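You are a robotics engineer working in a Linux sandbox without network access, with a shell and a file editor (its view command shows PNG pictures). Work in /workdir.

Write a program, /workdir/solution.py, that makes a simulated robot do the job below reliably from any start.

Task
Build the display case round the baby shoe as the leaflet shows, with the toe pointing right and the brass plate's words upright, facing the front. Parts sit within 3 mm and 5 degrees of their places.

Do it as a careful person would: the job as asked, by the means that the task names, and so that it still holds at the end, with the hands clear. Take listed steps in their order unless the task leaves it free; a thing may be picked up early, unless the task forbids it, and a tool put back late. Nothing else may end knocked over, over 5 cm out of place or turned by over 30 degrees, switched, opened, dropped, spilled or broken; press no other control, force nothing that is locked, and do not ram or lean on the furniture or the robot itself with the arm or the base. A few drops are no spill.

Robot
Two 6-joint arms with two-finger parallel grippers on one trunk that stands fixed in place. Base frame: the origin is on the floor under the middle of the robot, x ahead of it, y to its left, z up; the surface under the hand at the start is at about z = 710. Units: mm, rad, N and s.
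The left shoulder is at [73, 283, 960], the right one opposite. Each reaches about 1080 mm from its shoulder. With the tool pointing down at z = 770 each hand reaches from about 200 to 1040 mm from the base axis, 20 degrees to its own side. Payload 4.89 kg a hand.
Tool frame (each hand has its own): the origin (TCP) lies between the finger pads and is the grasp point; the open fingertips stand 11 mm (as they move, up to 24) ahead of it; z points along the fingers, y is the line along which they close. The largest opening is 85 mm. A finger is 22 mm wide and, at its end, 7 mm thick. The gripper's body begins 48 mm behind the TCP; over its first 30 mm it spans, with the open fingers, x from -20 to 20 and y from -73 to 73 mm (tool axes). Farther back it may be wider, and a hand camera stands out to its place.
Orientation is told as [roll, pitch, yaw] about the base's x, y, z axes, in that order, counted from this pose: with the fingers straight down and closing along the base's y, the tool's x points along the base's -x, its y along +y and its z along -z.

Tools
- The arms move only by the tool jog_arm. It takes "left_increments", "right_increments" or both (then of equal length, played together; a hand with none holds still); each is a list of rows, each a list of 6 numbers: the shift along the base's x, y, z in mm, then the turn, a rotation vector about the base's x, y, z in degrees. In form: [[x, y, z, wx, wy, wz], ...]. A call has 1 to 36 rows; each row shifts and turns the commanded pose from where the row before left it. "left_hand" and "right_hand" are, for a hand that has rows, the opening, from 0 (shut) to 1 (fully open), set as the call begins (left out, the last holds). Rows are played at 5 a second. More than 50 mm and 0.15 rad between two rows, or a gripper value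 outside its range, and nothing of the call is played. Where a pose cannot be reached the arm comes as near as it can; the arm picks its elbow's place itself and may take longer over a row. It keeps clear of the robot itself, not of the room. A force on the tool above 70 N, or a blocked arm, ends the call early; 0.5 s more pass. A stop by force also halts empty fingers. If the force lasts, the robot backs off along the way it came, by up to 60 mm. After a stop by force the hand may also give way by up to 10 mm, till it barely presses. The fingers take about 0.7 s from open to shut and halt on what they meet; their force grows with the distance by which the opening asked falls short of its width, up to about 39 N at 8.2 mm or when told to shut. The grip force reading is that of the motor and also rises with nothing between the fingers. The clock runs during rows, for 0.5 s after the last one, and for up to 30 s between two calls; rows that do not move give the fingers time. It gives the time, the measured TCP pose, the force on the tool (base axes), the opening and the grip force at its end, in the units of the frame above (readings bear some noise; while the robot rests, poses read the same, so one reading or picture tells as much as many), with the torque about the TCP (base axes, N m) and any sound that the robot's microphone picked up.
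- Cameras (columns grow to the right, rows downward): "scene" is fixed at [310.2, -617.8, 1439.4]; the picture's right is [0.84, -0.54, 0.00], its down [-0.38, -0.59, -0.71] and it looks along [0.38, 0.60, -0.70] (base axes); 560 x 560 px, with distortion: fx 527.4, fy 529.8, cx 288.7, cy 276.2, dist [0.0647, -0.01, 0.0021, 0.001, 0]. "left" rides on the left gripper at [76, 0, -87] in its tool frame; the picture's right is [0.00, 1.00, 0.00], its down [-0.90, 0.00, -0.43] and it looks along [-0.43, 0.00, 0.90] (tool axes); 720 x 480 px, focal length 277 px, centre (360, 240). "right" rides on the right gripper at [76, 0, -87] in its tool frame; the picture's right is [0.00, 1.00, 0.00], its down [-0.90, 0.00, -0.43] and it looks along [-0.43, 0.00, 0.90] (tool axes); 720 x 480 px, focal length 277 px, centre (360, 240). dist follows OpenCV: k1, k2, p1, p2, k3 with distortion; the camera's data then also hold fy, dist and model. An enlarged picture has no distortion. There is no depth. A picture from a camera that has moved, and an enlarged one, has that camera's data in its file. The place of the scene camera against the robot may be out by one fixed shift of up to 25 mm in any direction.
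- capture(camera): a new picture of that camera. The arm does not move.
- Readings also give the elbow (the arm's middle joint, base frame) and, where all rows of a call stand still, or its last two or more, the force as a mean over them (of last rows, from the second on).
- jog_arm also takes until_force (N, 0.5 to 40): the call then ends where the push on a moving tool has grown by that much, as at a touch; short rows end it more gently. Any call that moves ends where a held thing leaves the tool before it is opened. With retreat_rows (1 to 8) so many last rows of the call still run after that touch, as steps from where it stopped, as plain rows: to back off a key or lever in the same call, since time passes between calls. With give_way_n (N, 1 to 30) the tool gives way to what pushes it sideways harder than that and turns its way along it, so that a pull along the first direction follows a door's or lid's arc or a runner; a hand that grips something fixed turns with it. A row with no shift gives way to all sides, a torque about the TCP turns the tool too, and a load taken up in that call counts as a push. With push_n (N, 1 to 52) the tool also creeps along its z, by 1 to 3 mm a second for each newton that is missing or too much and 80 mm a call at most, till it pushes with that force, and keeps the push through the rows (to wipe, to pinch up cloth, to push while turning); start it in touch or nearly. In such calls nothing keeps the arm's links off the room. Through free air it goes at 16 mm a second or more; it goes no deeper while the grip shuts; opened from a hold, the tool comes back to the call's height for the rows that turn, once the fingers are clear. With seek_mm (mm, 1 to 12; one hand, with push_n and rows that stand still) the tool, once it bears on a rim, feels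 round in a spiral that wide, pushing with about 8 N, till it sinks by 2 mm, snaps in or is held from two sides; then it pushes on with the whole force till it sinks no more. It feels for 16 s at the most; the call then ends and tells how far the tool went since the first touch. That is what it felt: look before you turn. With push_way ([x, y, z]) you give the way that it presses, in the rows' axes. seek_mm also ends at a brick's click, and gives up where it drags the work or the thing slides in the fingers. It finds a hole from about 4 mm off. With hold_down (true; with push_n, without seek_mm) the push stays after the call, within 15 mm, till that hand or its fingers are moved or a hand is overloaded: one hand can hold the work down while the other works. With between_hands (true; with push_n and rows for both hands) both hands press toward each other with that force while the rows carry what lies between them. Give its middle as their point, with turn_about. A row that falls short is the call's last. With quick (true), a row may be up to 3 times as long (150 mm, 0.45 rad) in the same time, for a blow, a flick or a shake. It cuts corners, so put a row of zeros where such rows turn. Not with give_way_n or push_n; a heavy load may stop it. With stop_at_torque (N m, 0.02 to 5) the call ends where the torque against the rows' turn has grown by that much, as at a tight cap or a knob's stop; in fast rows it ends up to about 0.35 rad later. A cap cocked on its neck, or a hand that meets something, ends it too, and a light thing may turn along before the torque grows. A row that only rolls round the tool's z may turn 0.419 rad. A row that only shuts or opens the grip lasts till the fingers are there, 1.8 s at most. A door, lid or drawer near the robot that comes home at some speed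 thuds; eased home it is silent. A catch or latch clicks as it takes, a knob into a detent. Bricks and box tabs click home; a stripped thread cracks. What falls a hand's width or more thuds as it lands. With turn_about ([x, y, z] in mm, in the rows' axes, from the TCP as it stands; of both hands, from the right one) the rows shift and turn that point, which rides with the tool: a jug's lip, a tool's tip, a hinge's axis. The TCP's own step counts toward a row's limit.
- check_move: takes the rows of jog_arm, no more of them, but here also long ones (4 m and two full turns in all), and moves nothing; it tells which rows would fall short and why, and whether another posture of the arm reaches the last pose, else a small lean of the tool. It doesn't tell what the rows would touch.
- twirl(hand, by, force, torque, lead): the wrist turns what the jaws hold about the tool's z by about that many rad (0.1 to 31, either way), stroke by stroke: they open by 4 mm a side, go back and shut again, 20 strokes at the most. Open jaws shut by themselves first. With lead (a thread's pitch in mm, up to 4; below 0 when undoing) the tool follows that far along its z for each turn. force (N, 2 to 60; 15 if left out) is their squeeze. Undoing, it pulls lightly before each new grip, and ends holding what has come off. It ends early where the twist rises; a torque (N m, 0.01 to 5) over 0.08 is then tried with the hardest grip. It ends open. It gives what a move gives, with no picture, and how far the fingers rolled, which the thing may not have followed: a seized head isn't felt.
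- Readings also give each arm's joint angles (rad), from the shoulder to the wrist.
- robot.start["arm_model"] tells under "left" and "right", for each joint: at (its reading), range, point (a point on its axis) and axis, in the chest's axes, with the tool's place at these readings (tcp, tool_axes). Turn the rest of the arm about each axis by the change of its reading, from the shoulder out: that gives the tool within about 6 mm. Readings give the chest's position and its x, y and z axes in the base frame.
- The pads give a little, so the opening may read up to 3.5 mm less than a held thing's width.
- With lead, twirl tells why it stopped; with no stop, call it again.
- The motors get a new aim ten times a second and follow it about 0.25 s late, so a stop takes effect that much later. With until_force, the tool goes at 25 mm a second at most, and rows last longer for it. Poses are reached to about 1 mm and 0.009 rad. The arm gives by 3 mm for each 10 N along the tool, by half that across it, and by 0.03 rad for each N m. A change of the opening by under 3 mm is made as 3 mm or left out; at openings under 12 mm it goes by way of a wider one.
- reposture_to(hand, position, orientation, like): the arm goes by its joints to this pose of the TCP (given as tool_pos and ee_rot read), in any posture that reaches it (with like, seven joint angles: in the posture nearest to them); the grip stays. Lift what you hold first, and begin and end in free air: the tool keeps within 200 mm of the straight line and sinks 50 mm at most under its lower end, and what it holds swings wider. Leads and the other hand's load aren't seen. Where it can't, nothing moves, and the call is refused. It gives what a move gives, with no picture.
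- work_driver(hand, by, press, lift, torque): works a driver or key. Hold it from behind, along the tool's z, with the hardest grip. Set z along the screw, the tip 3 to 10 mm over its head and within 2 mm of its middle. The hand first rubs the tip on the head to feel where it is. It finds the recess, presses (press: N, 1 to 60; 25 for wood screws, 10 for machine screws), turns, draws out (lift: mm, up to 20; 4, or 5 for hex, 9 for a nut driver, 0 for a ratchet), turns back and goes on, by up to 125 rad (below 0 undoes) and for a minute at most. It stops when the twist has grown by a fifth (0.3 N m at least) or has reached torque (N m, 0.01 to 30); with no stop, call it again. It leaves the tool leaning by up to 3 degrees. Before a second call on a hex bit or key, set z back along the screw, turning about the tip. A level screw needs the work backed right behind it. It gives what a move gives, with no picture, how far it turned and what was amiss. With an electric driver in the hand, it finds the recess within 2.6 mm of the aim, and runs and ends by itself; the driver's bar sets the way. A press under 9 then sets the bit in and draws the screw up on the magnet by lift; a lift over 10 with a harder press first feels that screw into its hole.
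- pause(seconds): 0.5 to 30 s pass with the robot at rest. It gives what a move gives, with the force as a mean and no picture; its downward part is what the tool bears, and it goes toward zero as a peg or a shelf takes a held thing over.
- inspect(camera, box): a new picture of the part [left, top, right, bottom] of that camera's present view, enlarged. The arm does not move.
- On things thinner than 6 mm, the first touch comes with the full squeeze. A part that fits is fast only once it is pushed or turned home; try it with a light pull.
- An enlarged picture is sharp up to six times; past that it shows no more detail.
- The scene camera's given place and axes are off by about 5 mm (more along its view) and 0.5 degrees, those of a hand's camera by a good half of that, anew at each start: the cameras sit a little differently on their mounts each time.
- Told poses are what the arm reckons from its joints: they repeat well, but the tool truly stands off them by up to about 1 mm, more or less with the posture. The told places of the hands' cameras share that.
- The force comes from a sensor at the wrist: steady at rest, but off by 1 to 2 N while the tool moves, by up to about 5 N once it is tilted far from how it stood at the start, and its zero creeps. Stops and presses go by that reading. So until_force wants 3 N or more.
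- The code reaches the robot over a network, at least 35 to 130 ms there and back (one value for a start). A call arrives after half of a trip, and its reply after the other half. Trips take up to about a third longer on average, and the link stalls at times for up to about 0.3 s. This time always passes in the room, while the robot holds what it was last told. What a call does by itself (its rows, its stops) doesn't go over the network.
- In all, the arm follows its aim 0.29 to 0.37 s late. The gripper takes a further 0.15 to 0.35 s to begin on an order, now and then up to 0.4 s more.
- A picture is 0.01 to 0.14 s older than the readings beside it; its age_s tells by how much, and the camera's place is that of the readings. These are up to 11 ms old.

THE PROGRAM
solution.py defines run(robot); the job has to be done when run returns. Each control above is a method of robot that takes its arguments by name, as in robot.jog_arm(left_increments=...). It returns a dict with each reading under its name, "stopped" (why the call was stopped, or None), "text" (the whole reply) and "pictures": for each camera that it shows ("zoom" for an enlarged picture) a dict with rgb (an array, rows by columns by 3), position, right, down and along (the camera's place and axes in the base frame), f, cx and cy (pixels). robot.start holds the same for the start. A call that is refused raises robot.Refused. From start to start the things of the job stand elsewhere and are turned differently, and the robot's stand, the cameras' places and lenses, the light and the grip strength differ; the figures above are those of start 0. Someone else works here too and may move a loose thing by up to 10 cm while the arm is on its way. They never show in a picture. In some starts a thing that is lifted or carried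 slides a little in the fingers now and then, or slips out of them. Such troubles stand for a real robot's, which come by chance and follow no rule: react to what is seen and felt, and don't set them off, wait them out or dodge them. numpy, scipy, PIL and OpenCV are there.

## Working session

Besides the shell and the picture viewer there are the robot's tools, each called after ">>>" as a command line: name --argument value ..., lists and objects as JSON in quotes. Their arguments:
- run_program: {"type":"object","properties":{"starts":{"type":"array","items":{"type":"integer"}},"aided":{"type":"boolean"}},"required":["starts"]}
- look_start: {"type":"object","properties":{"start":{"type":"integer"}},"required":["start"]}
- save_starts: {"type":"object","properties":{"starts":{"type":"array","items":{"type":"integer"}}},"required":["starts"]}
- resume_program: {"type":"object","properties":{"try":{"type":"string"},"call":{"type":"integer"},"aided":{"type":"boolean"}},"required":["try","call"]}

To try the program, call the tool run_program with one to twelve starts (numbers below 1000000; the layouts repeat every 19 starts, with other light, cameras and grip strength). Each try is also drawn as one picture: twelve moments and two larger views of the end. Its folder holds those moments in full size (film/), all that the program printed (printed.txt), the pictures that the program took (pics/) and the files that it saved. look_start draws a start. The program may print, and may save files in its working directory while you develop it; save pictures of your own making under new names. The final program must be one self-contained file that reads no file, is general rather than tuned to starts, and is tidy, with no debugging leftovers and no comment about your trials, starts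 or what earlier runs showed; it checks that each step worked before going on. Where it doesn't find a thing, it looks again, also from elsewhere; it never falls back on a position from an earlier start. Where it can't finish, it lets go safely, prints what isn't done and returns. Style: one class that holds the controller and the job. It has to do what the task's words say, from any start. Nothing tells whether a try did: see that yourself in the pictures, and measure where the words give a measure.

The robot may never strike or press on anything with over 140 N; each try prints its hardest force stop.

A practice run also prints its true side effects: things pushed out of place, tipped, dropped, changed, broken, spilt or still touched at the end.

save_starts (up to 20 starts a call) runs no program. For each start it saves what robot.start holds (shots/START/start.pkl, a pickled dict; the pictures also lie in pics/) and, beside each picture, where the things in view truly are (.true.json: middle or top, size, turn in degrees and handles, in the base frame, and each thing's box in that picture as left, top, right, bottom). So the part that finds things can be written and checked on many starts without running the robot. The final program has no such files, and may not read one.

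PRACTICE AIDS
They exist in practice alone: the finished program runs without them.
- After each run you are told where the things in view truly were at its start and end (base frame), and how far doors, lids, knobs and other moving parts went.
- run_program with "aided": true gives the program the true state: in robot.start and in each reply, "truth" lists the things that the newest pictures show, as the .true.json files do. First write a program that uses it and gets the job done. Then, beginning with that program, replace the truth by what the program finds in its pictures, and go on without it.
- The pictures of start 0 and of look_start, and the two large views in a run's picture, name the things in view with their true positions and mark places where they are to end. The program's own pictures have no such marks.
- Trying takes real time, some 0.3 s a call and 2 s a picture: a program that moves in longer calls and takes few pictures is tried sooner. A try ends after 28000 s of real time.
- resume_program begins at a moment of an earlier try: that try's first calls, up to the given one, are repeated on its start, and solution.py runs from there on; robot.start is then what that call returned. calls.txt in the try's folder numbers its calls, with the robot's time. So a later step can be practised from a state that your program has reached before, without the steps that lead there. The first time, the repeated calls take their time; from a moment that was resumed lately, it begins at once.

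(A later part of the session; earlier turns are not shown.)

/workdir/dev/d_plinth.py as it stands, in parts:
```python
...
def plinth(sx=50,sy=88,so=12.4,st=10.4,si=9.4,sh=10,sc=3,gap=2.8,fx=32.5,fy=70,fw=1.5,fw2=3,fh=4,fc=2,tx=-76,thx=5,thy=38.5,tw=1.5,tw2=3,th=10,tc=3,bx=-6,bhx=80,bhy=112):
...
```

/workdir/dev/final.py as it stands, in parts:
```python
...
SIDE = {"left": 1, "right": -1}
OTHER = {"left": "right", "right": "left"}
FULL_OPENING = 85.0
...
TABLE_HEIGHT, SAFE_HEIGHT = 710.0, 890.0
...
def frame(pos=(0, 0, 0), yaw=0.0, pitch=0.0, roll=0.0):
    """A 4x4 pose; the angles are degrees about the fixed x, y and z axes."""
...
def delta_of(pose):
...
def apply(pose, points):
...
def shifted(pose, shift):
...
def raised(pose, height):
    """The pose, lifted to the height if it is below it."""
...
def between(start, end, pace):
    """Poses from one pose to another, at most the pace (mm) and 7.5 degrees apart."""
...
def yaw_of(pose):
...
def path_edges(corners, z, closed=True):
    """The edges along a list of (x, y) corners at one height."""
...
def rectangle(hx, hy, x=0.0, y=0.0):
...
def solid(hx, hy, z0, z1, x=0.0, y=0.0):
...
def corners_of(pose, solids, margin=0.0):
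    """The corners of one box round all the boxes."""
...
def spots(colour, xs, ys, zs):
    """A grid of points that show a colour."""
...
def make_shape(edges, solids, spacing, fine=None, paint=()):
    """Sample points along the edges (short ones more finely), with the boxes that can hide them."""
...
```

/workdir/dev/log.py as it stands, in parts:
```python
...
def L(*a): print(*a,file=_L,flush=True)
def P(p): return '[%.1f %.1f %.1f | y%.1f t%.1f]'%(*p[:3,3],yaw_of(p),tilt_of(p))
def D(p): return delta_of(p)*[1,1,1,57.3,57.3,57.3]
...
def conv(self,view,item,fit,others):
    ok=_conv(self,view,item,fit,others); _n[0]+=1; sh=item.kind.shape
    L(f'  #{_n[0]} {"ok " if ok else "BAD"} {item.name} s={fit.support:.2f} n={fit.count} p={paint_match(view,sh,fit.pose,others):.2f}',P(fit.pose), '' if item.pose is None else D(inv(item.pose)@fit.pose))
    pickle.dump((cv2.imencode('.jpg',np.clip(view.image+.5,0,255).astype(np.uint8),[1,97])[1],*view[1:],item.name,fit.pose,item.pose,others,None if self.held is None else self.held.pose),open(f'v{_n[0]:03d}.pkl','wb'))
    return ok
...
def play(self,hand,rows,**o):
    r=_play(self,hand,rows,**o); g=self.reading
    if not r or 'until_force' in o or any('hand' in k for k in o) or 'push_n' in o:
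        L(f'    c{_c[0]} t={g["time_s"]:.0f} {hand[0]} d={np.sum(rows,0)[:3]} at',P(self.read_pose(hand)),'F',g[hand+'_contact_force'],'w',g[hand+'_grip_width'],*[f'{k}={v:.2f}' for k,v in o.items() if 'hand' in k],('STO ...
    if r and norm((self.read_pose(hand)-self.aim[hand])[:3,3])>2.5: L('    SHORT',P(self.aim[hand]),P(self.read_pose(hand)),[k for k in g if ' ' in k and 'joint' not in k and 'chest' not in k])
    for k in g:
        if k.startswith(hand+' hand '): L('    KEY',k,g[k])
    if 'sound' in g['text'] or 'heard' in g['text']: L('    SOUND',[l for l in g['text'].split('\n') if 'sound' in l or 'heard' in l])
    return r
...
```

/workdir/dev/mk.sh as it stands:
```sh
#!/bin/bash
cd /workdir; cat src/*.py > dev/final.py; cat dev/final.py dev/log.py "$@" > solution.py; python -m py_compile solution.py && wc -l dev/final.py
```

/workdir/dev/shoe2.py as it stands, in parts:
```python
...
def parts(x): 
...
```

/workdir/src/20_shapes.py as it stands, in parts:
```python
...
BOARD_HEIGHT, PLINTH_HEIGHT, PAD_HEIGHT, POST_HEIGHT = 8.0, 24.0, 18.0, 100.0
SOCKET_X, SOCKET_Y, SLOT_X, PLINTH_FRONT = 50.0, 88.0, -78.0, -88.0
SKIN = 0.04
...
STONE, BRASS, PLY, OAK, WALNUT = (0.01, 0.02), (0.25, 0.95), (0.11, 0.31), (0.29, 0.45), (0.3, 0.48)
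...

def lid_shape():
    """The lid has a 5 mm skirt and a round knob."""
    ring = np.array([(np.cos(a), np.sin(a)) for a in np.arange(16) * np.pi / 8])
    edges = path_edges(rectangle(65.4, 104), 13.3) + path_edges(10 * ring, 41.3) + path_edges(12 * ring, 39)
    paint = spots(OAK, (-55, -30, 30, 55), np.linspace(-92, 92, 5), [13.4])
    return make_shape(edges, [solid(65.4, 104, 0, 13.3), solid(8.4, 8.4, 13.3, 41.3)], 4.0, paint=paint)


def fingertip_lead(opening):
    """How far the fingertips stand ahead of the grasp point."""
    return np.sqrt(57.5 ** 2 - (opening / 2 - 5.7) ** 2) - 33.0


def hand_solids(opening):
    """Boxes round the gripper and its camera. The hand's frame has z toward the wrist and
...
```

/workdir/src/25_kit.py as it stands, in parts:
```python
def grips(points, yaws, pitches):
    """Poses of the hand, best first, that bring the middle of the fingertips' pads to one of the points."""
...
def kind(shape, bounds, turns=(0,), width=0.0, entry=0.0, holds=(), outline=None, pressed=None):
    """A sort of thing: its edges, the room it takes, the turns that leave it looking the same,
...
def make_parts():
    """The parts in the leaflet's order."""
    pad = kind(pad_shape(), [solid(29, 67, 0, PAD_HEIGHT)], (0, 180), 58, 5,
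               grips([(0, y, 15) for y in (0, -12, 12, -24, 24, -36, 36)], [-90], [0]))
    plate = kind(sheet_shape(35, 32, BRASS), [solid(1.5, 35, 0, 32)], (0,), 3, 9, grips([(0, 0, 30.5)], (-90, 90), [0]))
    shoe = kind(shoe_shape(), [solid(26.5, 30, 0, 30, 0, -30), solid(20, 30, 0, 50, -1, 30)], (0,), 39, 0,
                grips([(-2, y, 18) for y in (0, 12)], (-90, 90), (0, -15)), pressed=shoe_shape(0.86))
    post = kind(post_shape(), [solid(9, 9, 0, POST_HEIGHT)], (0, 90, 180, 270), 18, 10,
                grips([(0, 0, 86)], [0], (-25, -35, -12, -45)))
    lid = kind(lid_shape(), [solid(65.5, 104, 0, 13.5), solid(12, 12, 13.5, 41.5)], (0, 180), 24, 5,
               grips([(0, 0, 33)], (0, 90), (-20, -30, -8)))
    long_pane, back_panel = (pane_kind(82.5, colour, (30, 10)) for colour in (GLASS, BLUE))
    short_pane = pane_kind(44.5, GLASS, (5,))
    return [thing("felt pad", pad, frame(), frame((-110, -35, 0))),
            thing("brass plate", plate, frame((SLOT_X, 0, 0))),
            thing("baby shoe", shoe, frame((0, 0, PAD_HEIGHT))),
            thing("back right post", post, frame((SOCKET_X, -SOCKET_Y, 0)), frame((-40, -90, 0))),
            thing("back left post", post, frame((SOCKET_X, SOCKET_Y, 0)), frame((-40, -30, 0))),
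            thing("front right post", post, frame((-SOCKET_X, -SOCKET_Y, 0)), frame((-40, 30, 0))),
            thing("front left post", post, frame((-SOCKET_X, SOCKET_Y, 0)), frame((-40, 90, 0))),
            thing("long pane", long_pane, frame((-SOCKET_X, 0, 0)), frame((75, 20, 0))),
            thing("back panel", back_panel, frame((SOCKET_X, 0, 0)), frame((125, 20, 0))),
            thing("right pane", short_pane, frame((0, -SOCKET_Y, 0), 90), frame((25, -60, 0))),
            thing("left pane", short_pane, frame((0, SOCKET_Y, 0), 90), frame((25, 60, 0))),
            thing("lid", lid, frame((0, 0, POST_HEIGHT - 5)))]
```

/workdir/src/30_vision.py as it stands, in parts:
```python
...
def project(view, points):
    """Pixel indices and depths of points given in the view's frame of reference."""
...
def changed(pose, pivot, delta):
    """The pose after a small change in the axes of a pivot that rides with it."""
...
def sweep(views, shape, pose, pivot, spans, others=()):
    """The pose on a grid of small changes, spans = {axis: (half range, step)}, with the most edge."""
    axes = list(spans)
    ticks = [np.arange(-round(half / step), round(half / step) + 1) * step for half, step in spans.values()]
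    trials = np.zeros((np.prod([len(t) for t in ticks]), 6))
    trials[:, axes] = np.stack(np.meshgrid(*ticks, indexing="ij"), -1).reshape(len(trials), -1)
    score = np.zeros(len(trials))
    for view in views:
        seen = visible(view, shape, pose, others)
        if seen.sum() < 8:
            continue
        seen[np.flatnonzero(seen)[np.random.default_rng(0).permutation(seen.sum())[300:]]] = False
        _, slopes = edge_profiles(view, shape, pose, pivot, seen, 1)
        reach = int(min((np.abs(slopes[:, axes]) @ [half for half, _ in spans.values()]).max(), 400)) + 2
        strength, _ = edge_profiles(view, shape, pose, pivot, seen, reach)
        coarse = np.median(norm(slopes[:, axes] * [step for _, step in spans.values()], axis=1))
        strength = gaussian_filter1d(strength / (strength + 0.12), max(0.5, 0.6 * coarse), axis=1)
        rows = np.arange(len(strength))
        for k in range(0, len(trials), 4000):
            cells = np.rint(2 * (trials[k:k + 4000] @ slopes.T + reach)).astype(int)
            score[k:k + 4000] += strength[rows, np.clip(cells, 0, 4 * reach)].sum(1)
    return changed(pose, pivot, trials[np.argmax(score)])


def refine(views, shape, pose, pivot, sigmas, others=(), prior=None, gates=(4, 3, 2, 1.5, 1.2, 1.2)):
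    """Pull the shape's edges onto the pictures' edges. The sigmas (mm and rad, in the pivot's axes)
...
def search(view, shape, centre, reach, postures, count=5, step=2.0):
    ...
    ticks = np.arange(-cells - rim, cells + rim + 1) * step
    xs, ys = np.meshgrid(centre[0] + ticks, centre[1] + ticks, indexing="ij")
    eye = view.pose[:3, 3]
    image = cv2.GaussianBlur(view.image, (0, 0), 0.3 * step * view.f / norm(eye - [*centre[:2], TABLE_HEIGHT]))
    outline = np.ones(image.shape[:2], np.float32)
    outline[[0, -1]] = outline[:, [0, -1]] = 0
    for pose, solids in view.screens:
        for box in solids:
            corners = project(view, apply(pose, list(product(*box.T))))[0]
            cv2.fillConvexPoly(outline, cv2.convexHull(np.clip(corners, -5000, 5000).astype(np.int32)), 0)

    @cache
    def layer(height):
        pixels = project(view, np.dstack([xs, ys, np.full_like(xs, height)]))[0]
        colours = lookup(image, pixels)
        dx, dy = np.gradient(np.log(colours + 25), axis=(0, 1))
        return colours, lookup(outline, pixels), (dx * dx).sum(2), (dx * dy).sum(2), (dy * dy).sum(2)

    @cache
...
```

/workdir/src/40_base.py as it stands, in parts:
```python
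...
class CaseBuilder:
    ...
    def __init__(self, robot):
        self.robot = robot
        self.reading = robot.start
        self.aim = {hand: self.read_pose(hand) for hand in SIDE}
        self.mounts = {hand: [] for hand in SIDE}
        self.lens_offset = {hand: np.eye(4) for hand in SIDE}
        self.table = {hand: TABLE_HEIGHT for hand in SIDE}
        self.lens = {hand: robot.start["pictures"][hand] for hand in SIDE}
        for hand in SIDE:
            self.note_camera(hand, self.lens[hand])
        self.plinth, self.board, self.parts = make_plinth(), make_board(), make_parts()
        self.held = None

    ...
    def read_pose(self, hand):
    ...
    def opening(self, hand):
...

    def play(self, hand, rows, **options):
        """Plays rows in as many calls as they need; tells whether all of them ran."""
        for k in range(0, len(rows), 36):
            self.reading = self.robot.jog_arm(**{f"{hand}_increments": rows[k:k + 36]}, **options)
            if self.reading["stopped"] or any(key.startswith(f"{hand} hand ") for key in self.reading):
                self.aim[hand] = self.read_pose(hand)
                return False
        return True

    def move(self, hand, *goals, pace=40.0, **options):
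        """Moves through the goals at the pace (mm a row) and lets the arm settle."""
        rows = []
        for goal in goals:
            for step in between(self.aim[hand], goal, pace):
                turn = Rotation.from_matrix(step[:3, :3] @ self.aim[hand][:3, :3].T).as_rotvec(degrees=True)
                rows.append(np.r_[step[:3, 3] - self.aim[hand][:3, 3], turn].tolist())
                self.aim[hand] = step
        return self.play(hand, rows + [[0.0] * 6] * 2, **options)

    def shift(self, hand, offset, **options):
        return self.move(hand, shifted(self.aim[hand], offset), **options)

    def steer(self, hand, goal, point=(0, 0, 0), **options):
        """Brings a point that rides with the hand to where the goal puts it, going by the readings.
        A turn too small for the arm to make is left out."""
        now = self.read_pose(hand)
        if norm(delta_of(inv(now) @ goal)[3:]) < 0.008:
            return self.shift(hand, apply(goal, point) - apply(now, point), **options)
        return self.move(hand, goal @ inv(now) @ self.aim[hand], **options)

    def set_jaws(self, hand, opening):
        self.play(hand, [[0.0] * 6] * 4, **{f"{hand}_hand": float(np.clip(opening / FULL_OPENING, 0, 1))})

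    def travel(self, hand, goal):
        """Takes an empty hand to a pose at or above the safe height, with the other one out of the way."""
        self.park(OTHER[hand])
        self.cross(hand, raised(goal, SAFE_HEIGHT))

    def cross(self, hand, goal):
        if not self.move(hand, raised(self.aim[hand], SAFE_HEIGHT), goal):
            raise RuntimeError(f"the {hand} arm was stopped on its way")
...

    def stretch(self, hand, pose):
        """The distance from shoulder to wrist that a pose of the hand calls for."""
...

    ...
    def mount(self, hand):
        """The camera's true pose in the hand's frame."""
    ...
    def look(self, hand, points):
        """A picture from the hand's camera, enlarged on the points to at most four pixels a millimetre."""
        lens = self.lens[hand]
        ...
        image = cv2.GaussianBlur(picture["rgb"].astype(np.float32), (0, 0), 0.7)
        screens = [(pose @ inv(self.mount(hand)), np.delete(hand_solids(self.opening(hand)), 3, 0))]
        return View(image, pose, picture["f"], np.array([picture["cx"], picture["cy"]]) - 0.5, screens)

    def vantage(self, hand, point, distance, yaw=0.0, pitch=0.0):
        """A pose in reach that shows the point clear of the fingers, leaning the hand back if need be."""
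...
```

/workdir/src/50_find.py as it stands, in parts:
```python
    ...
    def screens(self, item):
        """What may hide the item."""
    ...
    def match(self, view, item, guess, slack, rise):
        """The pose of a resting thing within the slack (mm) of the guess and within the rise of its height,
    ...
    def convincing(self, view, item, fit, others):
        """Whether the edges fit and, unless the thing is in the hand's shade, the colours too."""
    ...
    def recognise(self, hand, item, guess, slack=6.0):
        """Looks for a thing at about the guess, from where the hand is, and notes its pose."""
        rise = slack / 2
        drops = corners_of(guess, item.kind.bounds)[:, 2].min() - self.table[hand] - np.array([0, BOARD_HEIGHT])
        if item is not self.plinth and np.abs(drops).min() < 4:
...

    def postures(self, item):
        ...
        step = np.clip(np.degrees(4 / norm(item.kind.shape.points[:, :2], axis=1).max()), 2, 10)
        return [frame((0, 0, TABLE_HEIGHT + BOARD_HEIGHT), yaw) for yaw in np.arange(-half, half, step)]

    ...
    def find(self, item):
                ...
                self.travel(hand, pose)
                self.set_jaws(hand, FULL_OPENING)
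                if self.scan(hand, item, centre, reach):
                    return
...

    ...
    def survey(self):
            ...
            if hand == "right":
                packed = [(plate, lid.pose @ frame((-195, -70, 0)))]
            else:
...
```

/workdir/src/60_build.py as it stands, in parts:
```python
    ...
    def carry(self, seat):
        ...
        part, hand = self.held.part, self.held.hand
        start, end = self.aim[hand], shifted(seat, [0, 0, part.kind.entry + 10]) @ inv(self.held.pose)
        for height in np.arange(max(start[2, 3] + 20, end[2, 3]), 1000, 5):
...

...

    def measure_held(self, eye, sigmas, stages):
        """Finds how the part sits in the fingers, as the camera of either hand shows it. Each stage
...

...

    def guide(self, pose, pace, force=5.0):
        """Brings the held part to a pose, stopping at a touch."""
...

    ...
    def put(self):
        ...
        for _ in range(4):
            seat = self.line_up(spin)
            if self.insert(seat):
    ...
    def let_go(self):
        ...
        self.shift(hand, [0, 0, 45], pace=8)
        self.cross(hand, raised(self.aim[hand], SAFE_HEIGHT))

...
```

View /workdir/dev/a.png

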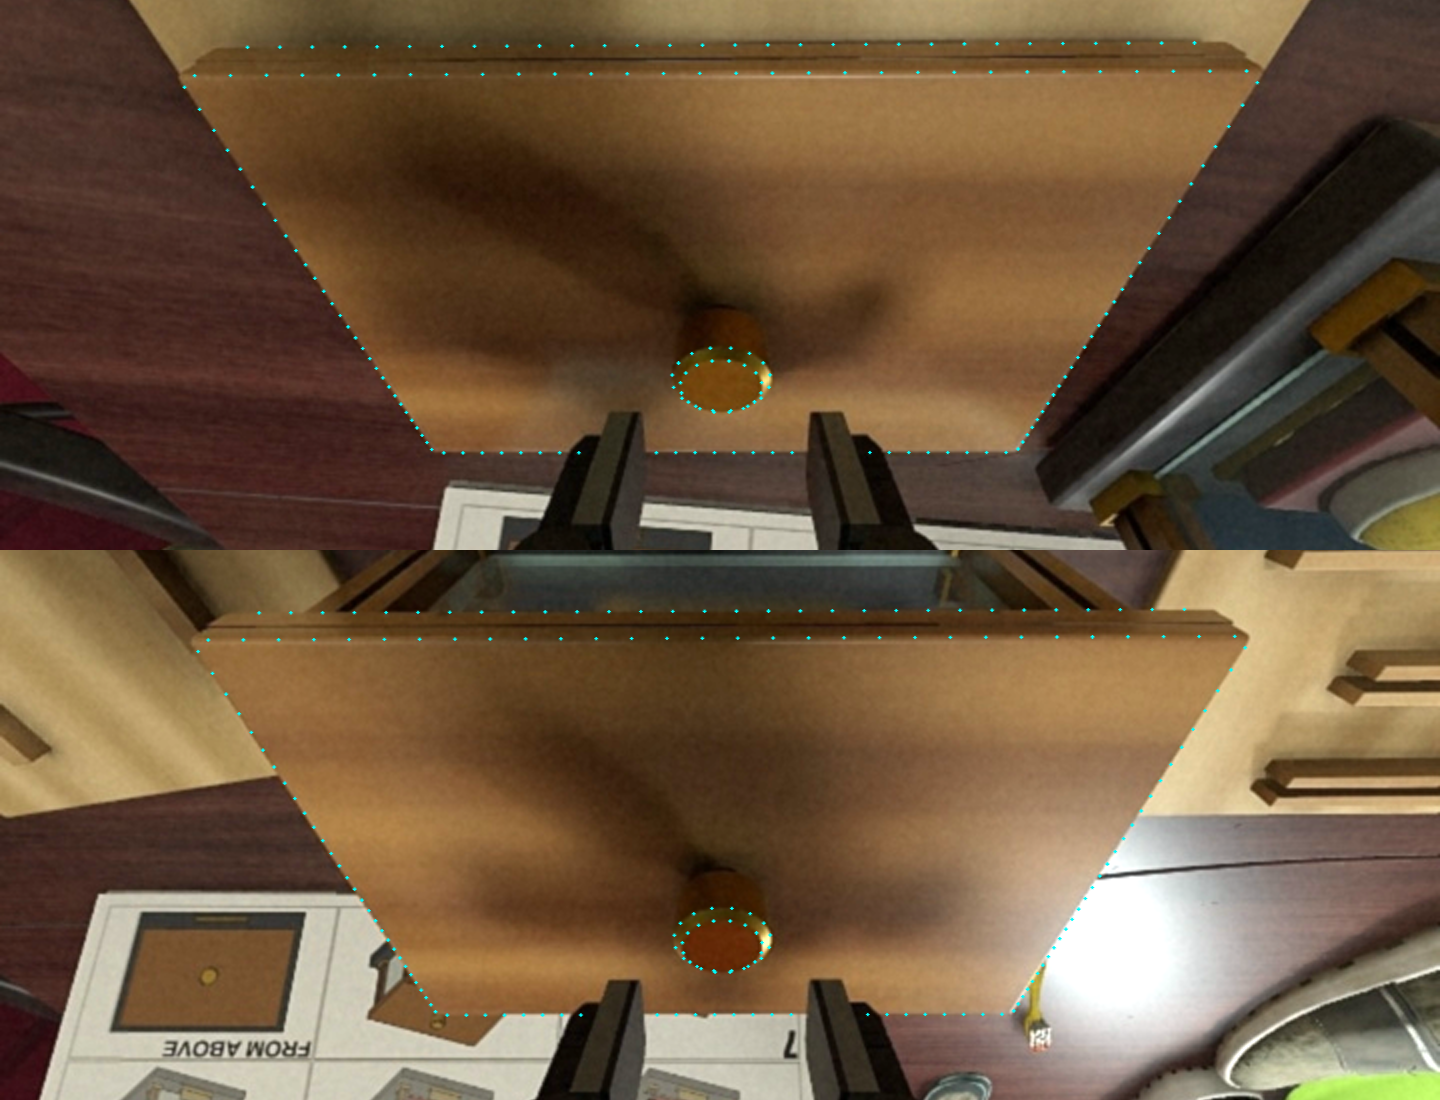

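```bash
cd /workdir && python - <<'E'
import re
def edit(p,*pairs):
    s=open(p).read()
    for a,b in pairs:
        assert a in s,(p,a)
        s=s.replace(a,b)
    open(p,'w').write(s)
def cut(p,start,end,new):
    s=open(p).read(); a=s.index(start); b=s.index(end,a); open(p,'w').write(s[:a]+new+s[b:])
cut('src/20_shapes.py','def lid_shape','def fingertip_lead','''def lid_shape():
    """The lid has a skirt that reaches down round the posts, and a round knob."""
    ring = np.array([(np.cos(a), np.sin(a)) for a in np.arange(16) * np.pi / 8])
    edges = path_edges(rectangle(64.2, 101.9), 13.9) + path_edges(10 * ring, 37.1) + path_edges(12.1 * ring, 35.1)
    edges += [((x, -99.5, 0), (x, 99.5, 0)) for x in (-64.5, 64.5)] + [((-61.5, y, 0), (61.5, y, 0)) for y in (-102.5, 102.5)]
    paint = spots(OAK, (-55, -30, 30, 55), np.linspace(-92, 92, 5), [14])
    return make_shape(edges, [solid(64.2, 101.9, 0, 13.9), solid(8.4, 8.4, 13.9, 35)], 4.0, paint=paint)


''')
edit('src/20_shapes.py',("SOCKET_X, SOCKET_Y, SLOT_X, PLINTH_FRONT","LID_SKIRT, LID_REST = 6.0, 5.0\nSOCKET_X, SOCKET_Y, SLOT_X, PLINTH_FRONT"))
edit('src/25_kit.py',("""[solid(65.5, 104, 0, 13.5), solid(12, 12, 13.5, 41.5)], (0, 180), 24, 5,
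               grips([(0, 0, 33)]""","""[solid(64.5, 102.5, 0, 14), solid(12, 12, 14, 37)], (0, 180), 24, LID_SKIRT,
               grips([(0, 0, 31)]"""),("POST_HEIGHT - 5)","POST_HEIGHT - LID_SKIRT)"))
edit('src/30_vision.py',("""    return changed(pose, pivot, trials[np.argmax(score)])""","""    strayed = ((trials[:, axes] / [half for half, _ in spans.values()]) ** 2).mean(1)
    return changed(pose, pivot, trials[np.argmax(score * (1 - 0.03 * strayed))])"""),
("""            corners = project(view, apply(pose, list(product(*box.T))))[0]
            cv2.fillConvexPoly(outline, cv2.convexHull(np.clip(corners, -5000, 5000).astype(np.int32)), 0)
""","""            corners, depths = project(view, apply(pose, list(product(*box.T))))
            if depths.max() > 15:
                cv2.fillConvexPoly(outline, cv2.convexHull(np.clip(corners, -5000, 5000).astype(np.int32)), 0)
"""))
edit('src/40_base.py',("        self.aim = {hand: self.read_pose(hand) for hand in SIDE}\n",""),
("""        screens = [(pose @ inv(self.mount(hand)), np.delete(hand_solids(self.opening(hand)), 3, 0))]
""","""        screens = [(pose @ inv(self.mount(hand)), np.delete(hand_solids(self.opening(hand)), 3, 0)),
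                   (self.read_pose(OTHER[hand]), hand_solids(self.opening(OTHER[hand])))]
"""))
cut('src/40_base.py','    def play','    def stretch','''    def play(self, hand, rows, **options):
        """Plays rows in as many calls as they need; tells whether all of them ran in full."""
        for k in range(0, len(rows), 36):
            self.reading = self.robot.jog_arm(**{f"{hand}_increments": rows[k:k + 36]}, **options)
            if self.reading["stopped"] or any(key.startswith(f"{hand} hand ") for key in self.reading):
                return False
        return True

    def move(self, hand, *goals, pace=40.0, **options):
        """Moves through the goals at the pace (mm a row) and lets the arm settle."""
        rows, pose = [], self.read_pose(hand)
        for goal in goals:
            for step in between(pose, goal, pace):
                turn = Rotation.from_matrix(step[:3, :3] @ pose[:3, :3].T).as_rotvec(degrees=True)
                rows.append(np.r_[step[:3, 3] - pose[:3, 3], turn].tolist())
                pose = step
        return self.play(hand, rows + [[0.0] * 6] * 2, **options)

    def shift(self, hand, offset, **options):
        return self.move(hand, shifted(self.read_pose(hand), offset), **options)

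    def steer(self, hand, goal, point=(0, 0, 0), **options):
        """Brings a point that rides with the hand to where the goal puts it.
        A turn too small for the arm to make is left out."""
        now = self.read_pose(hand)
        if norm(delta_of(inv(now) @ goal)[3:]) < 0.008:
            return self.shift(hand, apply(goal, point) - apply(now, point), **options)
        return self.move(hand, goal, **options)

    def set_jaws(self, hand, opening):
        self.play(hand, [[0.0] * 6] * 4, **{f"{hand}_hand": float(np.clip(opening / FULL_OPENING, 0, 1))})

    def cross(self, hand, *goals):
        """Lifts a hand to the safe height and takes it to poses at or above that."""
        if not self.move(hand, *(raised(pose, SAFE_HEIGHT) for pose in (self.read_pose(hand), *goals))):
            raise RuntimeError(f"the {hand} arm was stopped on its way")

    def park(self, hand):
        rest = frame((420, SIDE[hand] * 520, 1000))
        if norm(self.read_pose(hand) - rest) > 10:
            self.cross(hand, rest)

    def travel(self, hand, goal):
        self.park(OTHER[hand])
        self.cross(hand, goal)

''')
edit('src/50_find.py',("np.array([0, BOARD_HEIGHT])","np.array([0, BOARD_HEIGHT, BOARD_HEIGHT + LID_REST])"),
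("""        return [frame((0, 0, TABLE_HEIGHT + BOARD_HEIGHT), yaw) for yaw in np.arange(-half, half, step)]""",
"""        height = TABLE_HEIGHT + BOARD_HEIGHT + LID_REST * (item is self.parts[-1])
        return [frame((0, 0, height), yaw) for yaw in np.arange(-half, half, step)]"""),
("lid.pose @ frame((-195, -70, 0))","lid.pose @ frame((-195, -70, -LID_REST))"))
cut('src/60_build.py','    def measure_held','    def guide','''    def sight_held(self, hand):
        """A picture of the held part from either hand, with the plinth measured from the same spot."""
        part = self.held.part
        part.pose = self.read_pose(self.held.hand) @ self.held.pose
        view = self.look(hand, corners_of(part.pose, part.kind.bounds, 10))
        if not self.recognise(hand, self.plinth, self.plinth.pose, 3.0):
            raise RuntimeError("the plinth is not where it was")
        return view

    def measure_held(self):
        """Finds how the part sits in the fingers; it may have slid or swung in the plane of the pads.
        A hand's own camera sees a sheet edge on, so the other hand looks at it too, from the side."""
        part, hand = self.held.part, self.held.hand
        sides = []
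        if part.kind.width < 5:
            other = OTHER[hand]
            middle = corners_of(self.read_pose(hand) @ self.held.pose, part.kind.bounds).mean(0)
            self.cross(other, self.vantage(other, middle, 390, yaw_of(self.plinth.pose) - SIDE[other] * 55, -50))
            sides.append((self.sight_held(other), self.plinth.pose[:3, 3]))
            self.park(other)
        views = [self.sight_held(hand)]
        views += [view._replace(pose=shifted(view.pose, self.plinth.pose[:3, 3] - seen)) for view, seen in sides]
        shape, others, pivot = part.kind.pressed, self.screens(part), inv(self.held.pose) @ frame((0, 0, -12))
        loose = 0.05 if part.kind.entry == 0 or part is self.parts[-1] else 0.005
        best = None
        for shift, swing in ((2.5, 0.025), (12, 0.2)):
            spans = {0: (shift, shift / 12), 2: (shift, shift / 12), 4: (swing, swing / 12)}
            spans.update({5: (0.08, 0.02)} if loose > 0.01 else {1: (1.5, 0.5)})
            fit = refine(views, shape, sweep(views, shape, part.pose, pivot, spans, others), pivot,
                         np.array([4, 1, 4, loose, 0.1, loose]), others, part.pose)
            if best is None or fit.support > best.support + 0.04:
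                best = fit
        if not self.convincing(views[-1], part, best, others):
            raise RuntimeError("it is not seen in the fingers")
        part.pose, self.held.pose = best.pose, self.held.pose @ inv(part.pose) @ best.pose

    def line_up(self):
        """Gives the held part's seat, once the part is seen to hang over it."""
        part, hand = self.held.part, self.held.hand
        for _ in range(4):
            self.measure_held()
            seat = self.plinth.pose @ part.place @ frame(yaw=self.held.spin)
            hover = shifted(seat, [0, 0, part.kind.entry + 10])
            miss = delta_of(inv(hover) @ part.pose)
            if norm(miss[:3]) < 4 and norm(miss[3:]) < 0.02:
                return seat
            if not self.guide(hover, 4):
                raise RuntimeError("it met something over its place")
        raise RuntimeError("it does not come to rest in the fingers")

''')
edit('src/60_build.py',("start, end = self.aim[hand],","start, end = self.read_pose(hand),"),("self.line_up(spin)","self.line_up()"),
("self.cross(hand, raised(self.aim[hand], SAFE_HEIGHT))","self.cross(hand)"),
("""        self.set_jaws(hand, FULL_OPENING)
        if not (self.recognise""","""        middle = corners_of(part.pose, part.kind.bounds).mean(0)
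        self.cross(hand, self.vantage(hand, middle, 300, yaw_of(self.plinth.pose) - SIDE[hand] * 35, -15))
        if not (self.recognise"""))
edit('dev/log.py',("""    if r and norm((self.read_pose(hand)-self.aim[hand])[:3,3])>2.5: L('    SHORT',P(self.aim[hand]),P(self.read_pose(hand)),[k for k in g if ' ' in k and 'joint' not in k and 'chest' not in k])
""",""),("'' if item.pose is None else D(inv(item.pose)@fit.pose))","'' if item.pose is None else np.round(D(inv(item.pose)@fit.pose),1))"))
E
grep -n "aim" src/*.py dev/log.py; dev/mk.sh
cat > dev/sm.py <<'E'
"""sm.py run-prefix... : compact summary of logs"""
import sys,glob,re
for pat in sys.argv[1:]:
  for d in sorted(glob.glob(f'/workdir/runs/{pat}*')):
    t=open(d+'/log.txt').read(); out=[]; cur=None
    for l in t.split('\n'):
        if l.startswith('> install'): cur=l[10:]
        if 'BAD' in l: out.append('   '+l.strip()[:75])
        elif l.startswith('! ') and not l.startswith(('! line_up','! check','! insert','! find')): out.append(f'  [{cur}] '+l)
        elif l.startswith('< insert False'): out.append(f'  [{cur}] '+l)
        elif 'STOP' in l and 'touch' not in l: out.append(f'  [{cur}] '+l.strip()[:8]+l[l.index('STOP'):])
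        elif 'SOUND' in l or 'KEY' in l: out.append(f'  [{cur}] '+l.strip()[:160])
        elif re.match(r'\w*Error',l): out.append('  '+l)
    ch=[(m[0],[float(x) for x in m[1].split()]) for m in re.findall(r'< check (.*?) \[(.*?)\]',t)]
    w=max(ch,key=lambda c:max(map(abs,c[1]))) if ch else None
    print(d.split('/')[-1],len(ch),'checked; worst',w,re.findall(r'real (\d+)',t)); print('\n'.join(out[:30]))
E
```

```text
1088 dev/final.py
```

>>> run_program --starts '[2,4,7,11]'

```text
start 2: the program ran to its end; ended at 596 s after 453 calls; force stops 0; side effects: none; picture: runs/017_start2/film.png
truly, at the start (base frame, mm): stone plinth middle [747.0, -111.0, 727.0], turned -97.0 degrees; felt pad middle [573.0, 152.0, 727.0], turned -89.0 degrees; baby shoe middle [639.0, -362.0, 743.0], turned -67.0 degrees; corner post middle [641.0, 277.0, 768.0], turned -89.0 degrees; corner post middle [642.0, 217.0, 768.0], turned -89.0 degrees; corner post middle [643.0, 157.0, 768.0], turned -89.0 degrees; corner post middle [643.0, 97.0, 768.0], turned -89.0 degrees; back panel middle [807.0, 209.0, 767.0], turned -89.0 degrees; long pane middle [757.0, 209.0, 767.0], turned -89.0 degrees; short pane middle [707.0, 248.0, 767.0], turned -89.0 degrees; short pane middle [708.0, 128.0, 767.0], turned -89.0 degrees; case lid middle [769.0, -371.0, 741.0], turned -89.0 degrees; brass plate middle [575.0, -443.0, 734.0], turned -89.0 degrees; pane board middle [682.0, 188.0, 722.0], turned -89.0 degrees; black tin lid middle [781.0, 402.0, 727.0], turned -93.0 degrees; black polish tin middle [781.0, 402.0, 719.0], turned -93.0 degrees
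truly, at the end (base frame, mm): stone plinth middle [747.0, -111.0, 727.0], turned -97.0 degrees; felt pad middle [755.0, -112.0, 743.0], turned -97.0 degrees; baby shoe middle [639.0, -362.0, 743.0], turned -67.0 degrees; corner post middle [641.0, 277.0, 768.0], turned -89.0 degrees; corner post middle [642.0, 217.0, 768.0], turned -89.0 degrees; corner post middle [643.0, 157.0, 768.0], turned -89.0 degrees; corner post middle [643.0, 97.0, 768.0], turned -89.0 degrees; back panel middle [807.0, 209.0, 767.0], turned -89.0 degrees; long pane middle [757.0, 209.0, 767.0], turned -89.0 degrees; short pane middle [707.0, 248.0, 767.0], turned -89.0 degrees; short pane middle [708.0, 128.0, 767.0], turned -89.0 degrees; case lid middle [769.0, -371.0, 741.0], turned -89.0 degrees; brass plate middle [594.0, -443.0, 728.0], turned -89.0 degrees; case lid board middle [689.0, -372.0, 722.0], turned -89.0 degrees; display case leaflet middle [987.0, -291.0, 843.0], turned -96.0 degrees; bar of soap middle [775.0, 529.0, 734.0], turned -82.0 degrees
truly, parts that move: right desk drawer slides from 0 (shut) to 260 (open) mm: 0 at the start, 0 to 0 on the way, 0 at the end; left desk drawer slides from 0 (shut) to 260 (open) mm: 0 at the start, 0 to 0 on the way, 0 at the end
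~~~~~~~~~~~^^^^^^^^^^^^^^^^^^^^
  File "solution.py", line 1076, in persist
    raise RuntimeError(reason)
RuntimeError: it was not where it had been

start 4: the program ran to its end; ended at 795 s after 443 calls; force stops 0; side effects: none; picture: runs/017_start4/film.png
truly, at the start (base frame, mm): stone plinth middle [756.0, -40.0, 727.0], turned -88.0 degrees; felt pad middle [601.0, 213.0, 727.0], turned -88.0 degrees; baby shoe middle [635.0, -277.0, 743.0], turned -2.0 degrees; corner post middle [668.0, 340.0, 768.0], turned -88.0 degrees; corner post middle [669.0, 280.0, 768.0], turned -88.0 degrees; corner post middle [671.0, 220.0, 768.0], turned -88.0 degrees; corner post middle [673.0, 160.0, 768.0], turned -88.0 degrees; back panel middle [835.0, 275.0, 767.0], turned -88.0 degrees; long pane middle [785.0, 273.0, 767.0], turned -88.0 degrees; short pane middle [734.0, 312.0, 767.0], turned -88.0 degrees; short pane middle [737.0, 192.0, 767.0], turned -88.0 degrees; case lid middle [789.0, -294.0, 741.0], turned -83.0 degrees; brass plate middle [604.0, -388.0, 734.0], turned -83.0 degrees; case lid board middle [710.0, -304.0, 722.0], turned -83.0 degrees; pane board middle [710.0, 251.0, 722.0], turned -88.0 degrees; display case leaflet middle [1034.0, -227.0, 843.0], turned -95.0 degrees
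truly, at the end (base frame, mm): stone plinth middle [756.0, -40.0, 727.0], turned -88.0 degrees; felt pad middle [763.0, -41.0, 743.0], turned -88.0 degrees; baby shoe middle [763.0, -40.0, 777.0], turned -88.0 degrees; corner post middle [711.0, 46.0, 784.0], turned -87.0 degrees; corner post middle [717.0, -130.0, 784.0], turned -88.0 degrees; corner post middle [810.0, 49.0, 784.0], turned -90.0 degrees; corner post middle [817.0, -126.0, 784.0], turned -90.0 degrees; back panel middle [814.0, -39.0, 783.0], turned -88.0 degrees; long pane middle [714.0, -41.0, 783.0], turned -88.0 degrees; short pane middle [827.0, 72.0, 753.0], turned 85.0 degrees; short pane middle [767.0, -128.0, 783.0], turned 2.0 degrees; case lid middle [789.0, -294.0, 741.0], turned -83.0 degrees; brass plate middle [686.0, -42.0, 750.0], turned -88.0 degrees; pane board middle [710.0, 251.0, 722.0], turned -88.0 degrees; sticker middle [958.0, 68.0, 710.0], turned -79.0 degrees; yellow toothbrush middle [999.0, 185.0, 718.0], turned 22.0 degrees
truly, parts that move: right desk drawer slides from 0 (shut) to 260 (open) mm: 0 at the start, 0 to 0 on the way, 0 at the end; left desk drawer slides from 0 (shut) to 260 (open) mm: 0 at the start, 0 to 0 on the way, 0 at the end
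art)
    ~~~~~~~~~~~~^^^^^^^^^^^^^^^^^^^^
  File "solution.py", line 1076, in persist
    raise RuntimeError(reason)
RuntimeError: no grip reaches it

start 7: the program ran to its end; ended at 1437 s after 727 calls; force stops 0; side effects: none; picture: runs/017_start7/film.png
truly, at the start (base frame, mm): stone plinth middle [826.0, 116.0, 727.0], turned -91.0 degrees; felt pad middle [639.0, 359.0, 727.0], turned -84.0 degrees; baby shoe middle [735.0, -113.0, 743.0], turned 121.0 degrees; corner post middle [696.0, 491.0, 768.0], turned -84.0 degrees; corner post middle [702.0, 431.0, 768.0], turned -84.0 degrees; corner post middle [708.0, 371.0, 768.0], turned -84.0 degrees; corner post middle [714.0, 312.0, 768.0], turned -84.0 degrees; back panel middle [867.0, 437.0, 767.0], turned -84.0 degrees; long pane middle [817.0, 432.0, 767.0], turned -84.0 degrees; short pane middle [764.0, 467.0, 767.0], turned -84.0 degrees; short pane middle [776.0, 348.0, 767.0], turned -84.0 degrees; case lid middle [879.0, -144.0, 741.0], turned -84.0 degrees; brass plate middle [692.0, -233.0, 734.0], turned -84.0 degrees; pane board middle [745.0, 405.0, 722.0], turned -84.0 degrees; case lid board middle [800.0, -152.0, 722.0], turned -84.0 degrees; left desk drawer middle [682.0, 449.0, 615.0], slid to 0.0 (shut 0.0, open 260.0)
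truly, at the end (base frame, mm): stone plinth middle [769.0, 118.0, 727.0], turned -91.0 degrees; felt pad middle [777.0, 117.0, 743.0], turned 89.0 degrees; baby shoe middle [777.0, 117.0, 777.0], turned -90.0 degrees; corner post middle [728.0, 207.0, 784.0], turned -91.0 degrees; corner post middle [725.0, 30.0, 784.0], turned -91.0 degrees; corner post middle [828.0, 205.0, 784.0], turned -91.0 degrees; corner post middle [826.0, 29.0, 784.0], turned -91.0 degrees; back panel middle [826.0, 118.0, 783.0], turned -91.0 degrees; long pane middle [726.0, 119.0, 783.0], turned -91.0 degrees; short pane middle [764.0, 467.0, 767.0], turned -84.0 degrees; short pane middle [776.0, 29.0, 783.0], turned -1.0 degrees; case lid middle [879.0, -144.0, 741.0], turned -84.0 degrees; brass plate middle [698.0, 119.0, 750.0], turned -91.0 degrees; case lid board middle [800.0, -152.0, 722.0], turned -84.0 degrees; right desk drawer middle [731.0, -48.0, 615.0], slid to 0.0 (shut 0.0, open 260.0); sticker middle [1004.0, 240.0, 710.0], turned -75.0 degrees
truly, parts that move: left desk drawer slides from 0 (shut) to 260 (open) mm: 0 at the start, 0 to 0 on the way, 0 at the end; right desk drawer slides from 0 (shut) to 260 (open) mm: 0 at the start, 0 to 0 on the way, 0 at the end
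~~~~~~~~~~~~^^^^^^^^^^^^^^^^^^^^
  File "solution.py", line 1076, in persist
    raise RuntimeError(reason)
RuntimeError: it is not seen in its place

start 11: the program ran to its end; ended at 497 s after 290 calls; force stops 0; side effects: none; picture: runs/017_start11/film.png
truly, at the start (base frame, mm): stone plinth middle [783.0, 3.0, 727.0], turned -93.0 degrees; felt pad middle [662.0, 255.0, 727.0], turned -93.0 degrees; baby shoe middle [680.0, -196.0, 743.0], turned -65.0 degrees; corner post middle [738.0, 376.0, 768.0], turned -93.0 degrees; corner post middle [735.0, 316.0, 768.0], turned -93.0 degrees; corner post middle [732.0, 257.0, 768.0], turned -93.0 degrees; corner post middle [729.0, 197.0, 768.0], turned -93.0 degrees; back panel middle [899.0, 298.0, 767.0], turned -93.0 degrees; long pane middle [849.0, 300.0, 767.0], turned -93.0 degrees; short pane middle [801.0, 343.0, 767.0], turned -93.0 degrees; short pane middle [795.0, 223.0, 767.0], turned -93.0 degrees; case lid middle [810.0, -268.0, 741.0], turned -88.0 degrees; brass plate middle [617.0, -344.0, 734.0], turned -88.0 degrees; case lid board middle [730.0, -271.0, 722.0], turned -88.0 degrees; right desk drawer middle [691.0, -162.0, 615.0], slid to 0.0 (shut 0.0, open 260.0); pane board middle [773.0, 284.0, 722.0], turned -93.0 degrees
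truly, at the end (base frame, mm): stone plinth middle [783.0, 3.0, 727.0], turned -93.0 degrees; felt pad middle [791.0, 4.0, 743.0], turned -93.0 degrees; baby shoe middle [790.0, 2.0, 777.0], turned -92.0 degrees; corner post middle [738.0, 376.0, 768.0], turned -93.0 degrees; corner post middle [735.0, 316.0, 768.0], turned -93.0 degrees; corner post middle [732.0, 257.0, 768.0], turned -93.0 degrees; corner post middle [729.0, 197.0, 768.0], turned -93.0 degrees; back panel middle [899.0, 298.0, 767.0], turned -93.0 degrees; long pane middle [849.0, 300.0, 767.0], turned -93.0 degrees; short pane middle [801.0, 343.0, 767.0], turned -93.0 degrees; short pane middle [795.0, 223.0, 767.0], turned -93.0 degrees; case lid middle [810.0, -268.0, 741.0], turned -88.0 degrees; brass plate middle [713.0, 7.0, 750.0], turned -93.0 degrees; sticker middle [1005.0, 82.0, 710.0], turned -84.0 degrees; pane board middle [773.0, 284.0, 722.0], turned -93.0 degrees; case lid board middle [730.0, -271.0, 722.0], turned -88.0 degrees
truly, parts that move: right desk drawer slides from 0 (shut) to 260 (open) mm: 0 at the start, 0 to 0 on the way, 0 at the end; left desk drawer slides from 0 (shut) to 260 (open) mm: 0 at the start, 0 to 0 on the way, 0 at the end
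)
    ~~~~~~~~~~~~^^^^^^^^^^^^^^^^^^^^
  File "solution.py", line 1076, in persist
    raise RuntimeError(reason)
RuntimeError: it sits off its place
```

```bash
cd /workdir && python dev/sm.py 017
```

```text
017_start11 2 checked; worst ('brass plate', [0.02, -0.1, -0.93, 0.01, 0.09, -0.15]) ['504']
  [brass plate c72] c82 t=13STOP row 7 (right hand): the held thing left the tool
  [brass plate c72] ! install: the way to its place was cut short
  [baby shoe c122] ! install: it sits off its place
  [baby shoe c148] ! install: it sits off its place
  [baby shoe c178] ! install: it sits off its place
  [baby shoe c206] ! install: it sits off its place
  [baby shoe c234] ! install: it sits off its place
  [baby shoe c263] ! install: it sits off its place
  RuntimeError: it sits off its place
017_start2 1 checked; worst ('felt pad', [-0.67, 0.35, 0.96, -0.07, -0.17, -0.26]) ['565']
  [brass plate c74] c85 t=14STOP row 5 (right hand): the held thing left the tool
  [brass plate c74] ! install: the way to its place was cut short
   #35 BAD brass plate s=0.27 n=114 p=0.60 [596.3 -442.0 718.0 | y-14.7 t0.0] 
   #36 BAD brass plate s=0.39 n=114 p=0.07 [576.1 -442.6 718.0 | y0.5 t0.0] [-
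   #37 BAD brass plate s=0.30 n=114 p=0.32 [603.0 -434.7 718.0 | y-177.7 t0.0]
   #38 BAD brass plate s=0.43 n=114 p=0.56 [599.8 -456.6 718.0 | y-179.5 t0.1]
   #39 BAD brass plate s=0.58 n=99 p=0.08 [578.5 -447.7 718.0 | y0.7 t0.1] [-1
   #40 BAD brass plate s=0.27 n=101 p=0.00 [575.9 -495.1 718.0 | y90.7 t0.0] [
   #41 BAD brass plate s=0.29 n=99 p=0.36 [590.8 -438.6 718.0 | y-23.1 t0.0] [
   #42 BAD brass plate s=0.25 n=114 p=0.06 [689.6 -489.8 718.0 | y-89.3 t0.0] 
   #43 BAD brass plate s=0.47 n=116 p=0.12 [919.8 89.3 718.0 | y110.8 t0.0] [3
   #44 BAD brass plate s=0.42 n=115 p=0.12 [935.6 96.1 718.0 | y111.2 t0.0] [3
   #45 BAD brass plate s=0.43 n=117 p=0.04 [903.0 83.1 718.0 | y-69.7 t0.0] [3
   #46 BAD brass plate s=0.46 n=114 p=0.15 [948.0 101.9 718.0 | y112.8 t0.0] [
   #47 BAD brass plate s=0.60 n=114 p=0.06 [924.6 522.9 717.9 | y-178.5 t0.0] 
   #48 BAD brass plate s=0.25 n=114 p=0.44 [751.7 522.0 717.9 | y9.2 t0.0] [14
   #49 BAD brass plate s=0.31 n=114 p=0.59 [603.3 -442.1 718.0 | y-175.0 t0.0]
   #50 BAD brass plate s=0.42 n=114 p=0.55 [606.5 -437.7 718.0 | y-179.4 t0.1]
   #51 BAD brass plate s=0.39 n=114 p=0.54 [606.6 -448.0 718.0 | y0.9 t0.0] [ 
   #52 BAD brass plate s=0.18 n=99 p=0.57 [590.0 -442.8 718.0 | y31.3 t0.0] [ 
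   #53 BAD brass plate s=0.31 n=114 p=0.12 [918.0 86.7 718.0 | y112.2 t0.0] [3
   #54 BAD brass plate s=0.36 n=114 p=0.33 [937.8 99.1 718.0 | y110.8 t0.0] [3
   #55 BAD brass plate s=0.25 n=114 p=0.03 [905.9 81.8 718.0 | y110.9 t0.0] [3
   #56 BAD brass plate s=0.39 n=114 p=0.34 [943.4 101.4 718.0 | y111.1 t0.0] [
   #57 BAD brass plate s=0.37 n=114 p=0.62 [811.9 598.2 717.9 | y88.3 t0.0] [2
   #58 BAD brass plate s=0.36 n=114 p=0.17 [851.2 587.5 717.9 | y-89.5 t0.0] [
   #59 BAD brass plate s=0.36 n=114 p=0.33 [865.0 589.9 717.9 | y-88.2 t0.0] [
   #60 BAD brass plate s=0.32 n=114 p=0.36 [780.4 602.7 717.9 | y3.7 t0.0] [17
   #61 BAD brass plate s=0.40 n=99 p=0.78 [604.9 -442.8 718.0 | y174.7 t0.0] [
   #62 BAD brass plate s=0.57 n=99 p=0.61 [605.5 -454.5 718.0 | y-179.4 t0.2] 
017_start4 10 checked; worst ('baby shoe', [-1.17, 0.81, 0.47, 0.01, -0.01, -0.6]) ['922']
  [baby shoe c102] ! install: it sits off its place
  [baby shoe c131] ! install: it sits off its place
  [back panel c308] < insert False [  0.33   1.51 102.63]
  [right pane c363] < insert False [ 0.16 -0.24  1.54]
  [left pane c414] c424 t=7STOP row 17 (left hand): the held thing left the tool
  [left pane c414] SOUND ['heard: thud']
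  [left pane c414] ! install: the way to its place was cut short
   #124 BAD left pane s=0.51 n=150 p=0.50 [677.1 21.1 718.5 | y5.9 t0.1] [ -66
  [left pane c435] ! install: no grip reaches it
  [left pane c437] ! install: no grip reaches it
  [left pane c439] ! install: no grip reaches it
  [left pane c441] ! install: no grip reaches it
  [left pane c443] ! install: no grip reaches it
  RuntimeError: no grip reaches it
017_start7 9 checked; worst ('long pane', [-1.02, -0.28, 0.53, -0.01, -0.0, -0.02]) ['1795']
   #30 BAD felt pad s=0.47 n=126 p=0.27 [640.3 359.8 718.0 | y5.5 t0.1] [ 2.  
  [felt pad c58] ! install: it was not where it had been
  [felt pad c69] c79 t=13STOP row 6 (left hand): the held thing left the tool
  [felt pad c69] ! install: the way to its place was cut short
  [back panel c308] < insert False [  0.06   1.96 103.6 ]
  [right pane c370] < insert False [-0.18  0.38  1.78]
   #117 BAD right pane s=0.55 n=62 p=0.50 [775.7 29.3 734.1 | y89.3 t0.1] [-0.
  [right pane c370] ! install: it is not seen in its place
  [right pane c428] < insert False [0.09 0.49 1.92]
   #127 BAD right pane s=0.58 n=59 p=0.50 [774.6 28.9 734.0 | y89.3 t0.1] [-1.
  [right pane c428] ! install: it is not seen in its place
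   #134 BAD right pane s=0.52 n=60 p=0.50 [774.4 30.3 733.7 | y89.4 t0.1] [ 0.
  [right pane c479] ! install: it is not seen in its place
  [right pane c511] < insert False [-0.48 -0.01  1.73]
   #144 BAD right pane s=0.61 n=64 p=0.50 [774.8 29.7 734.0 | y89.7 t0.1] [-0.
  [right pane c511] ! install: it is not seen in its place
  [right pane c562] < insert False [-0.03 -0.04  1.54]
  [right pane c562] < insert False [0.31 0.26 1.55]
  [right pane c562] < insert False [-0.93 -0.12  1.67]
   #160 BAD right pane s=0.61 n=64 p=0.50 [774.9 29.1 734.2 | y89.5 t0.1] [-0.
  [right pane c562] ! install: it is not seen in its place
  [right pane c641] < insert False [-0.76 -0.34  1.79]
  [right pane c641] < insert False [-0.49 -0.37  4.51]
   #179 BAD right pane s=0.61 n=64 p=0.50 [774.7 29.2 734.2 | y89.2 t0.1] [-0.
  [right pane c641] ! install: it is not seen in its place
  RuntimeError: it is not seen in its place
```

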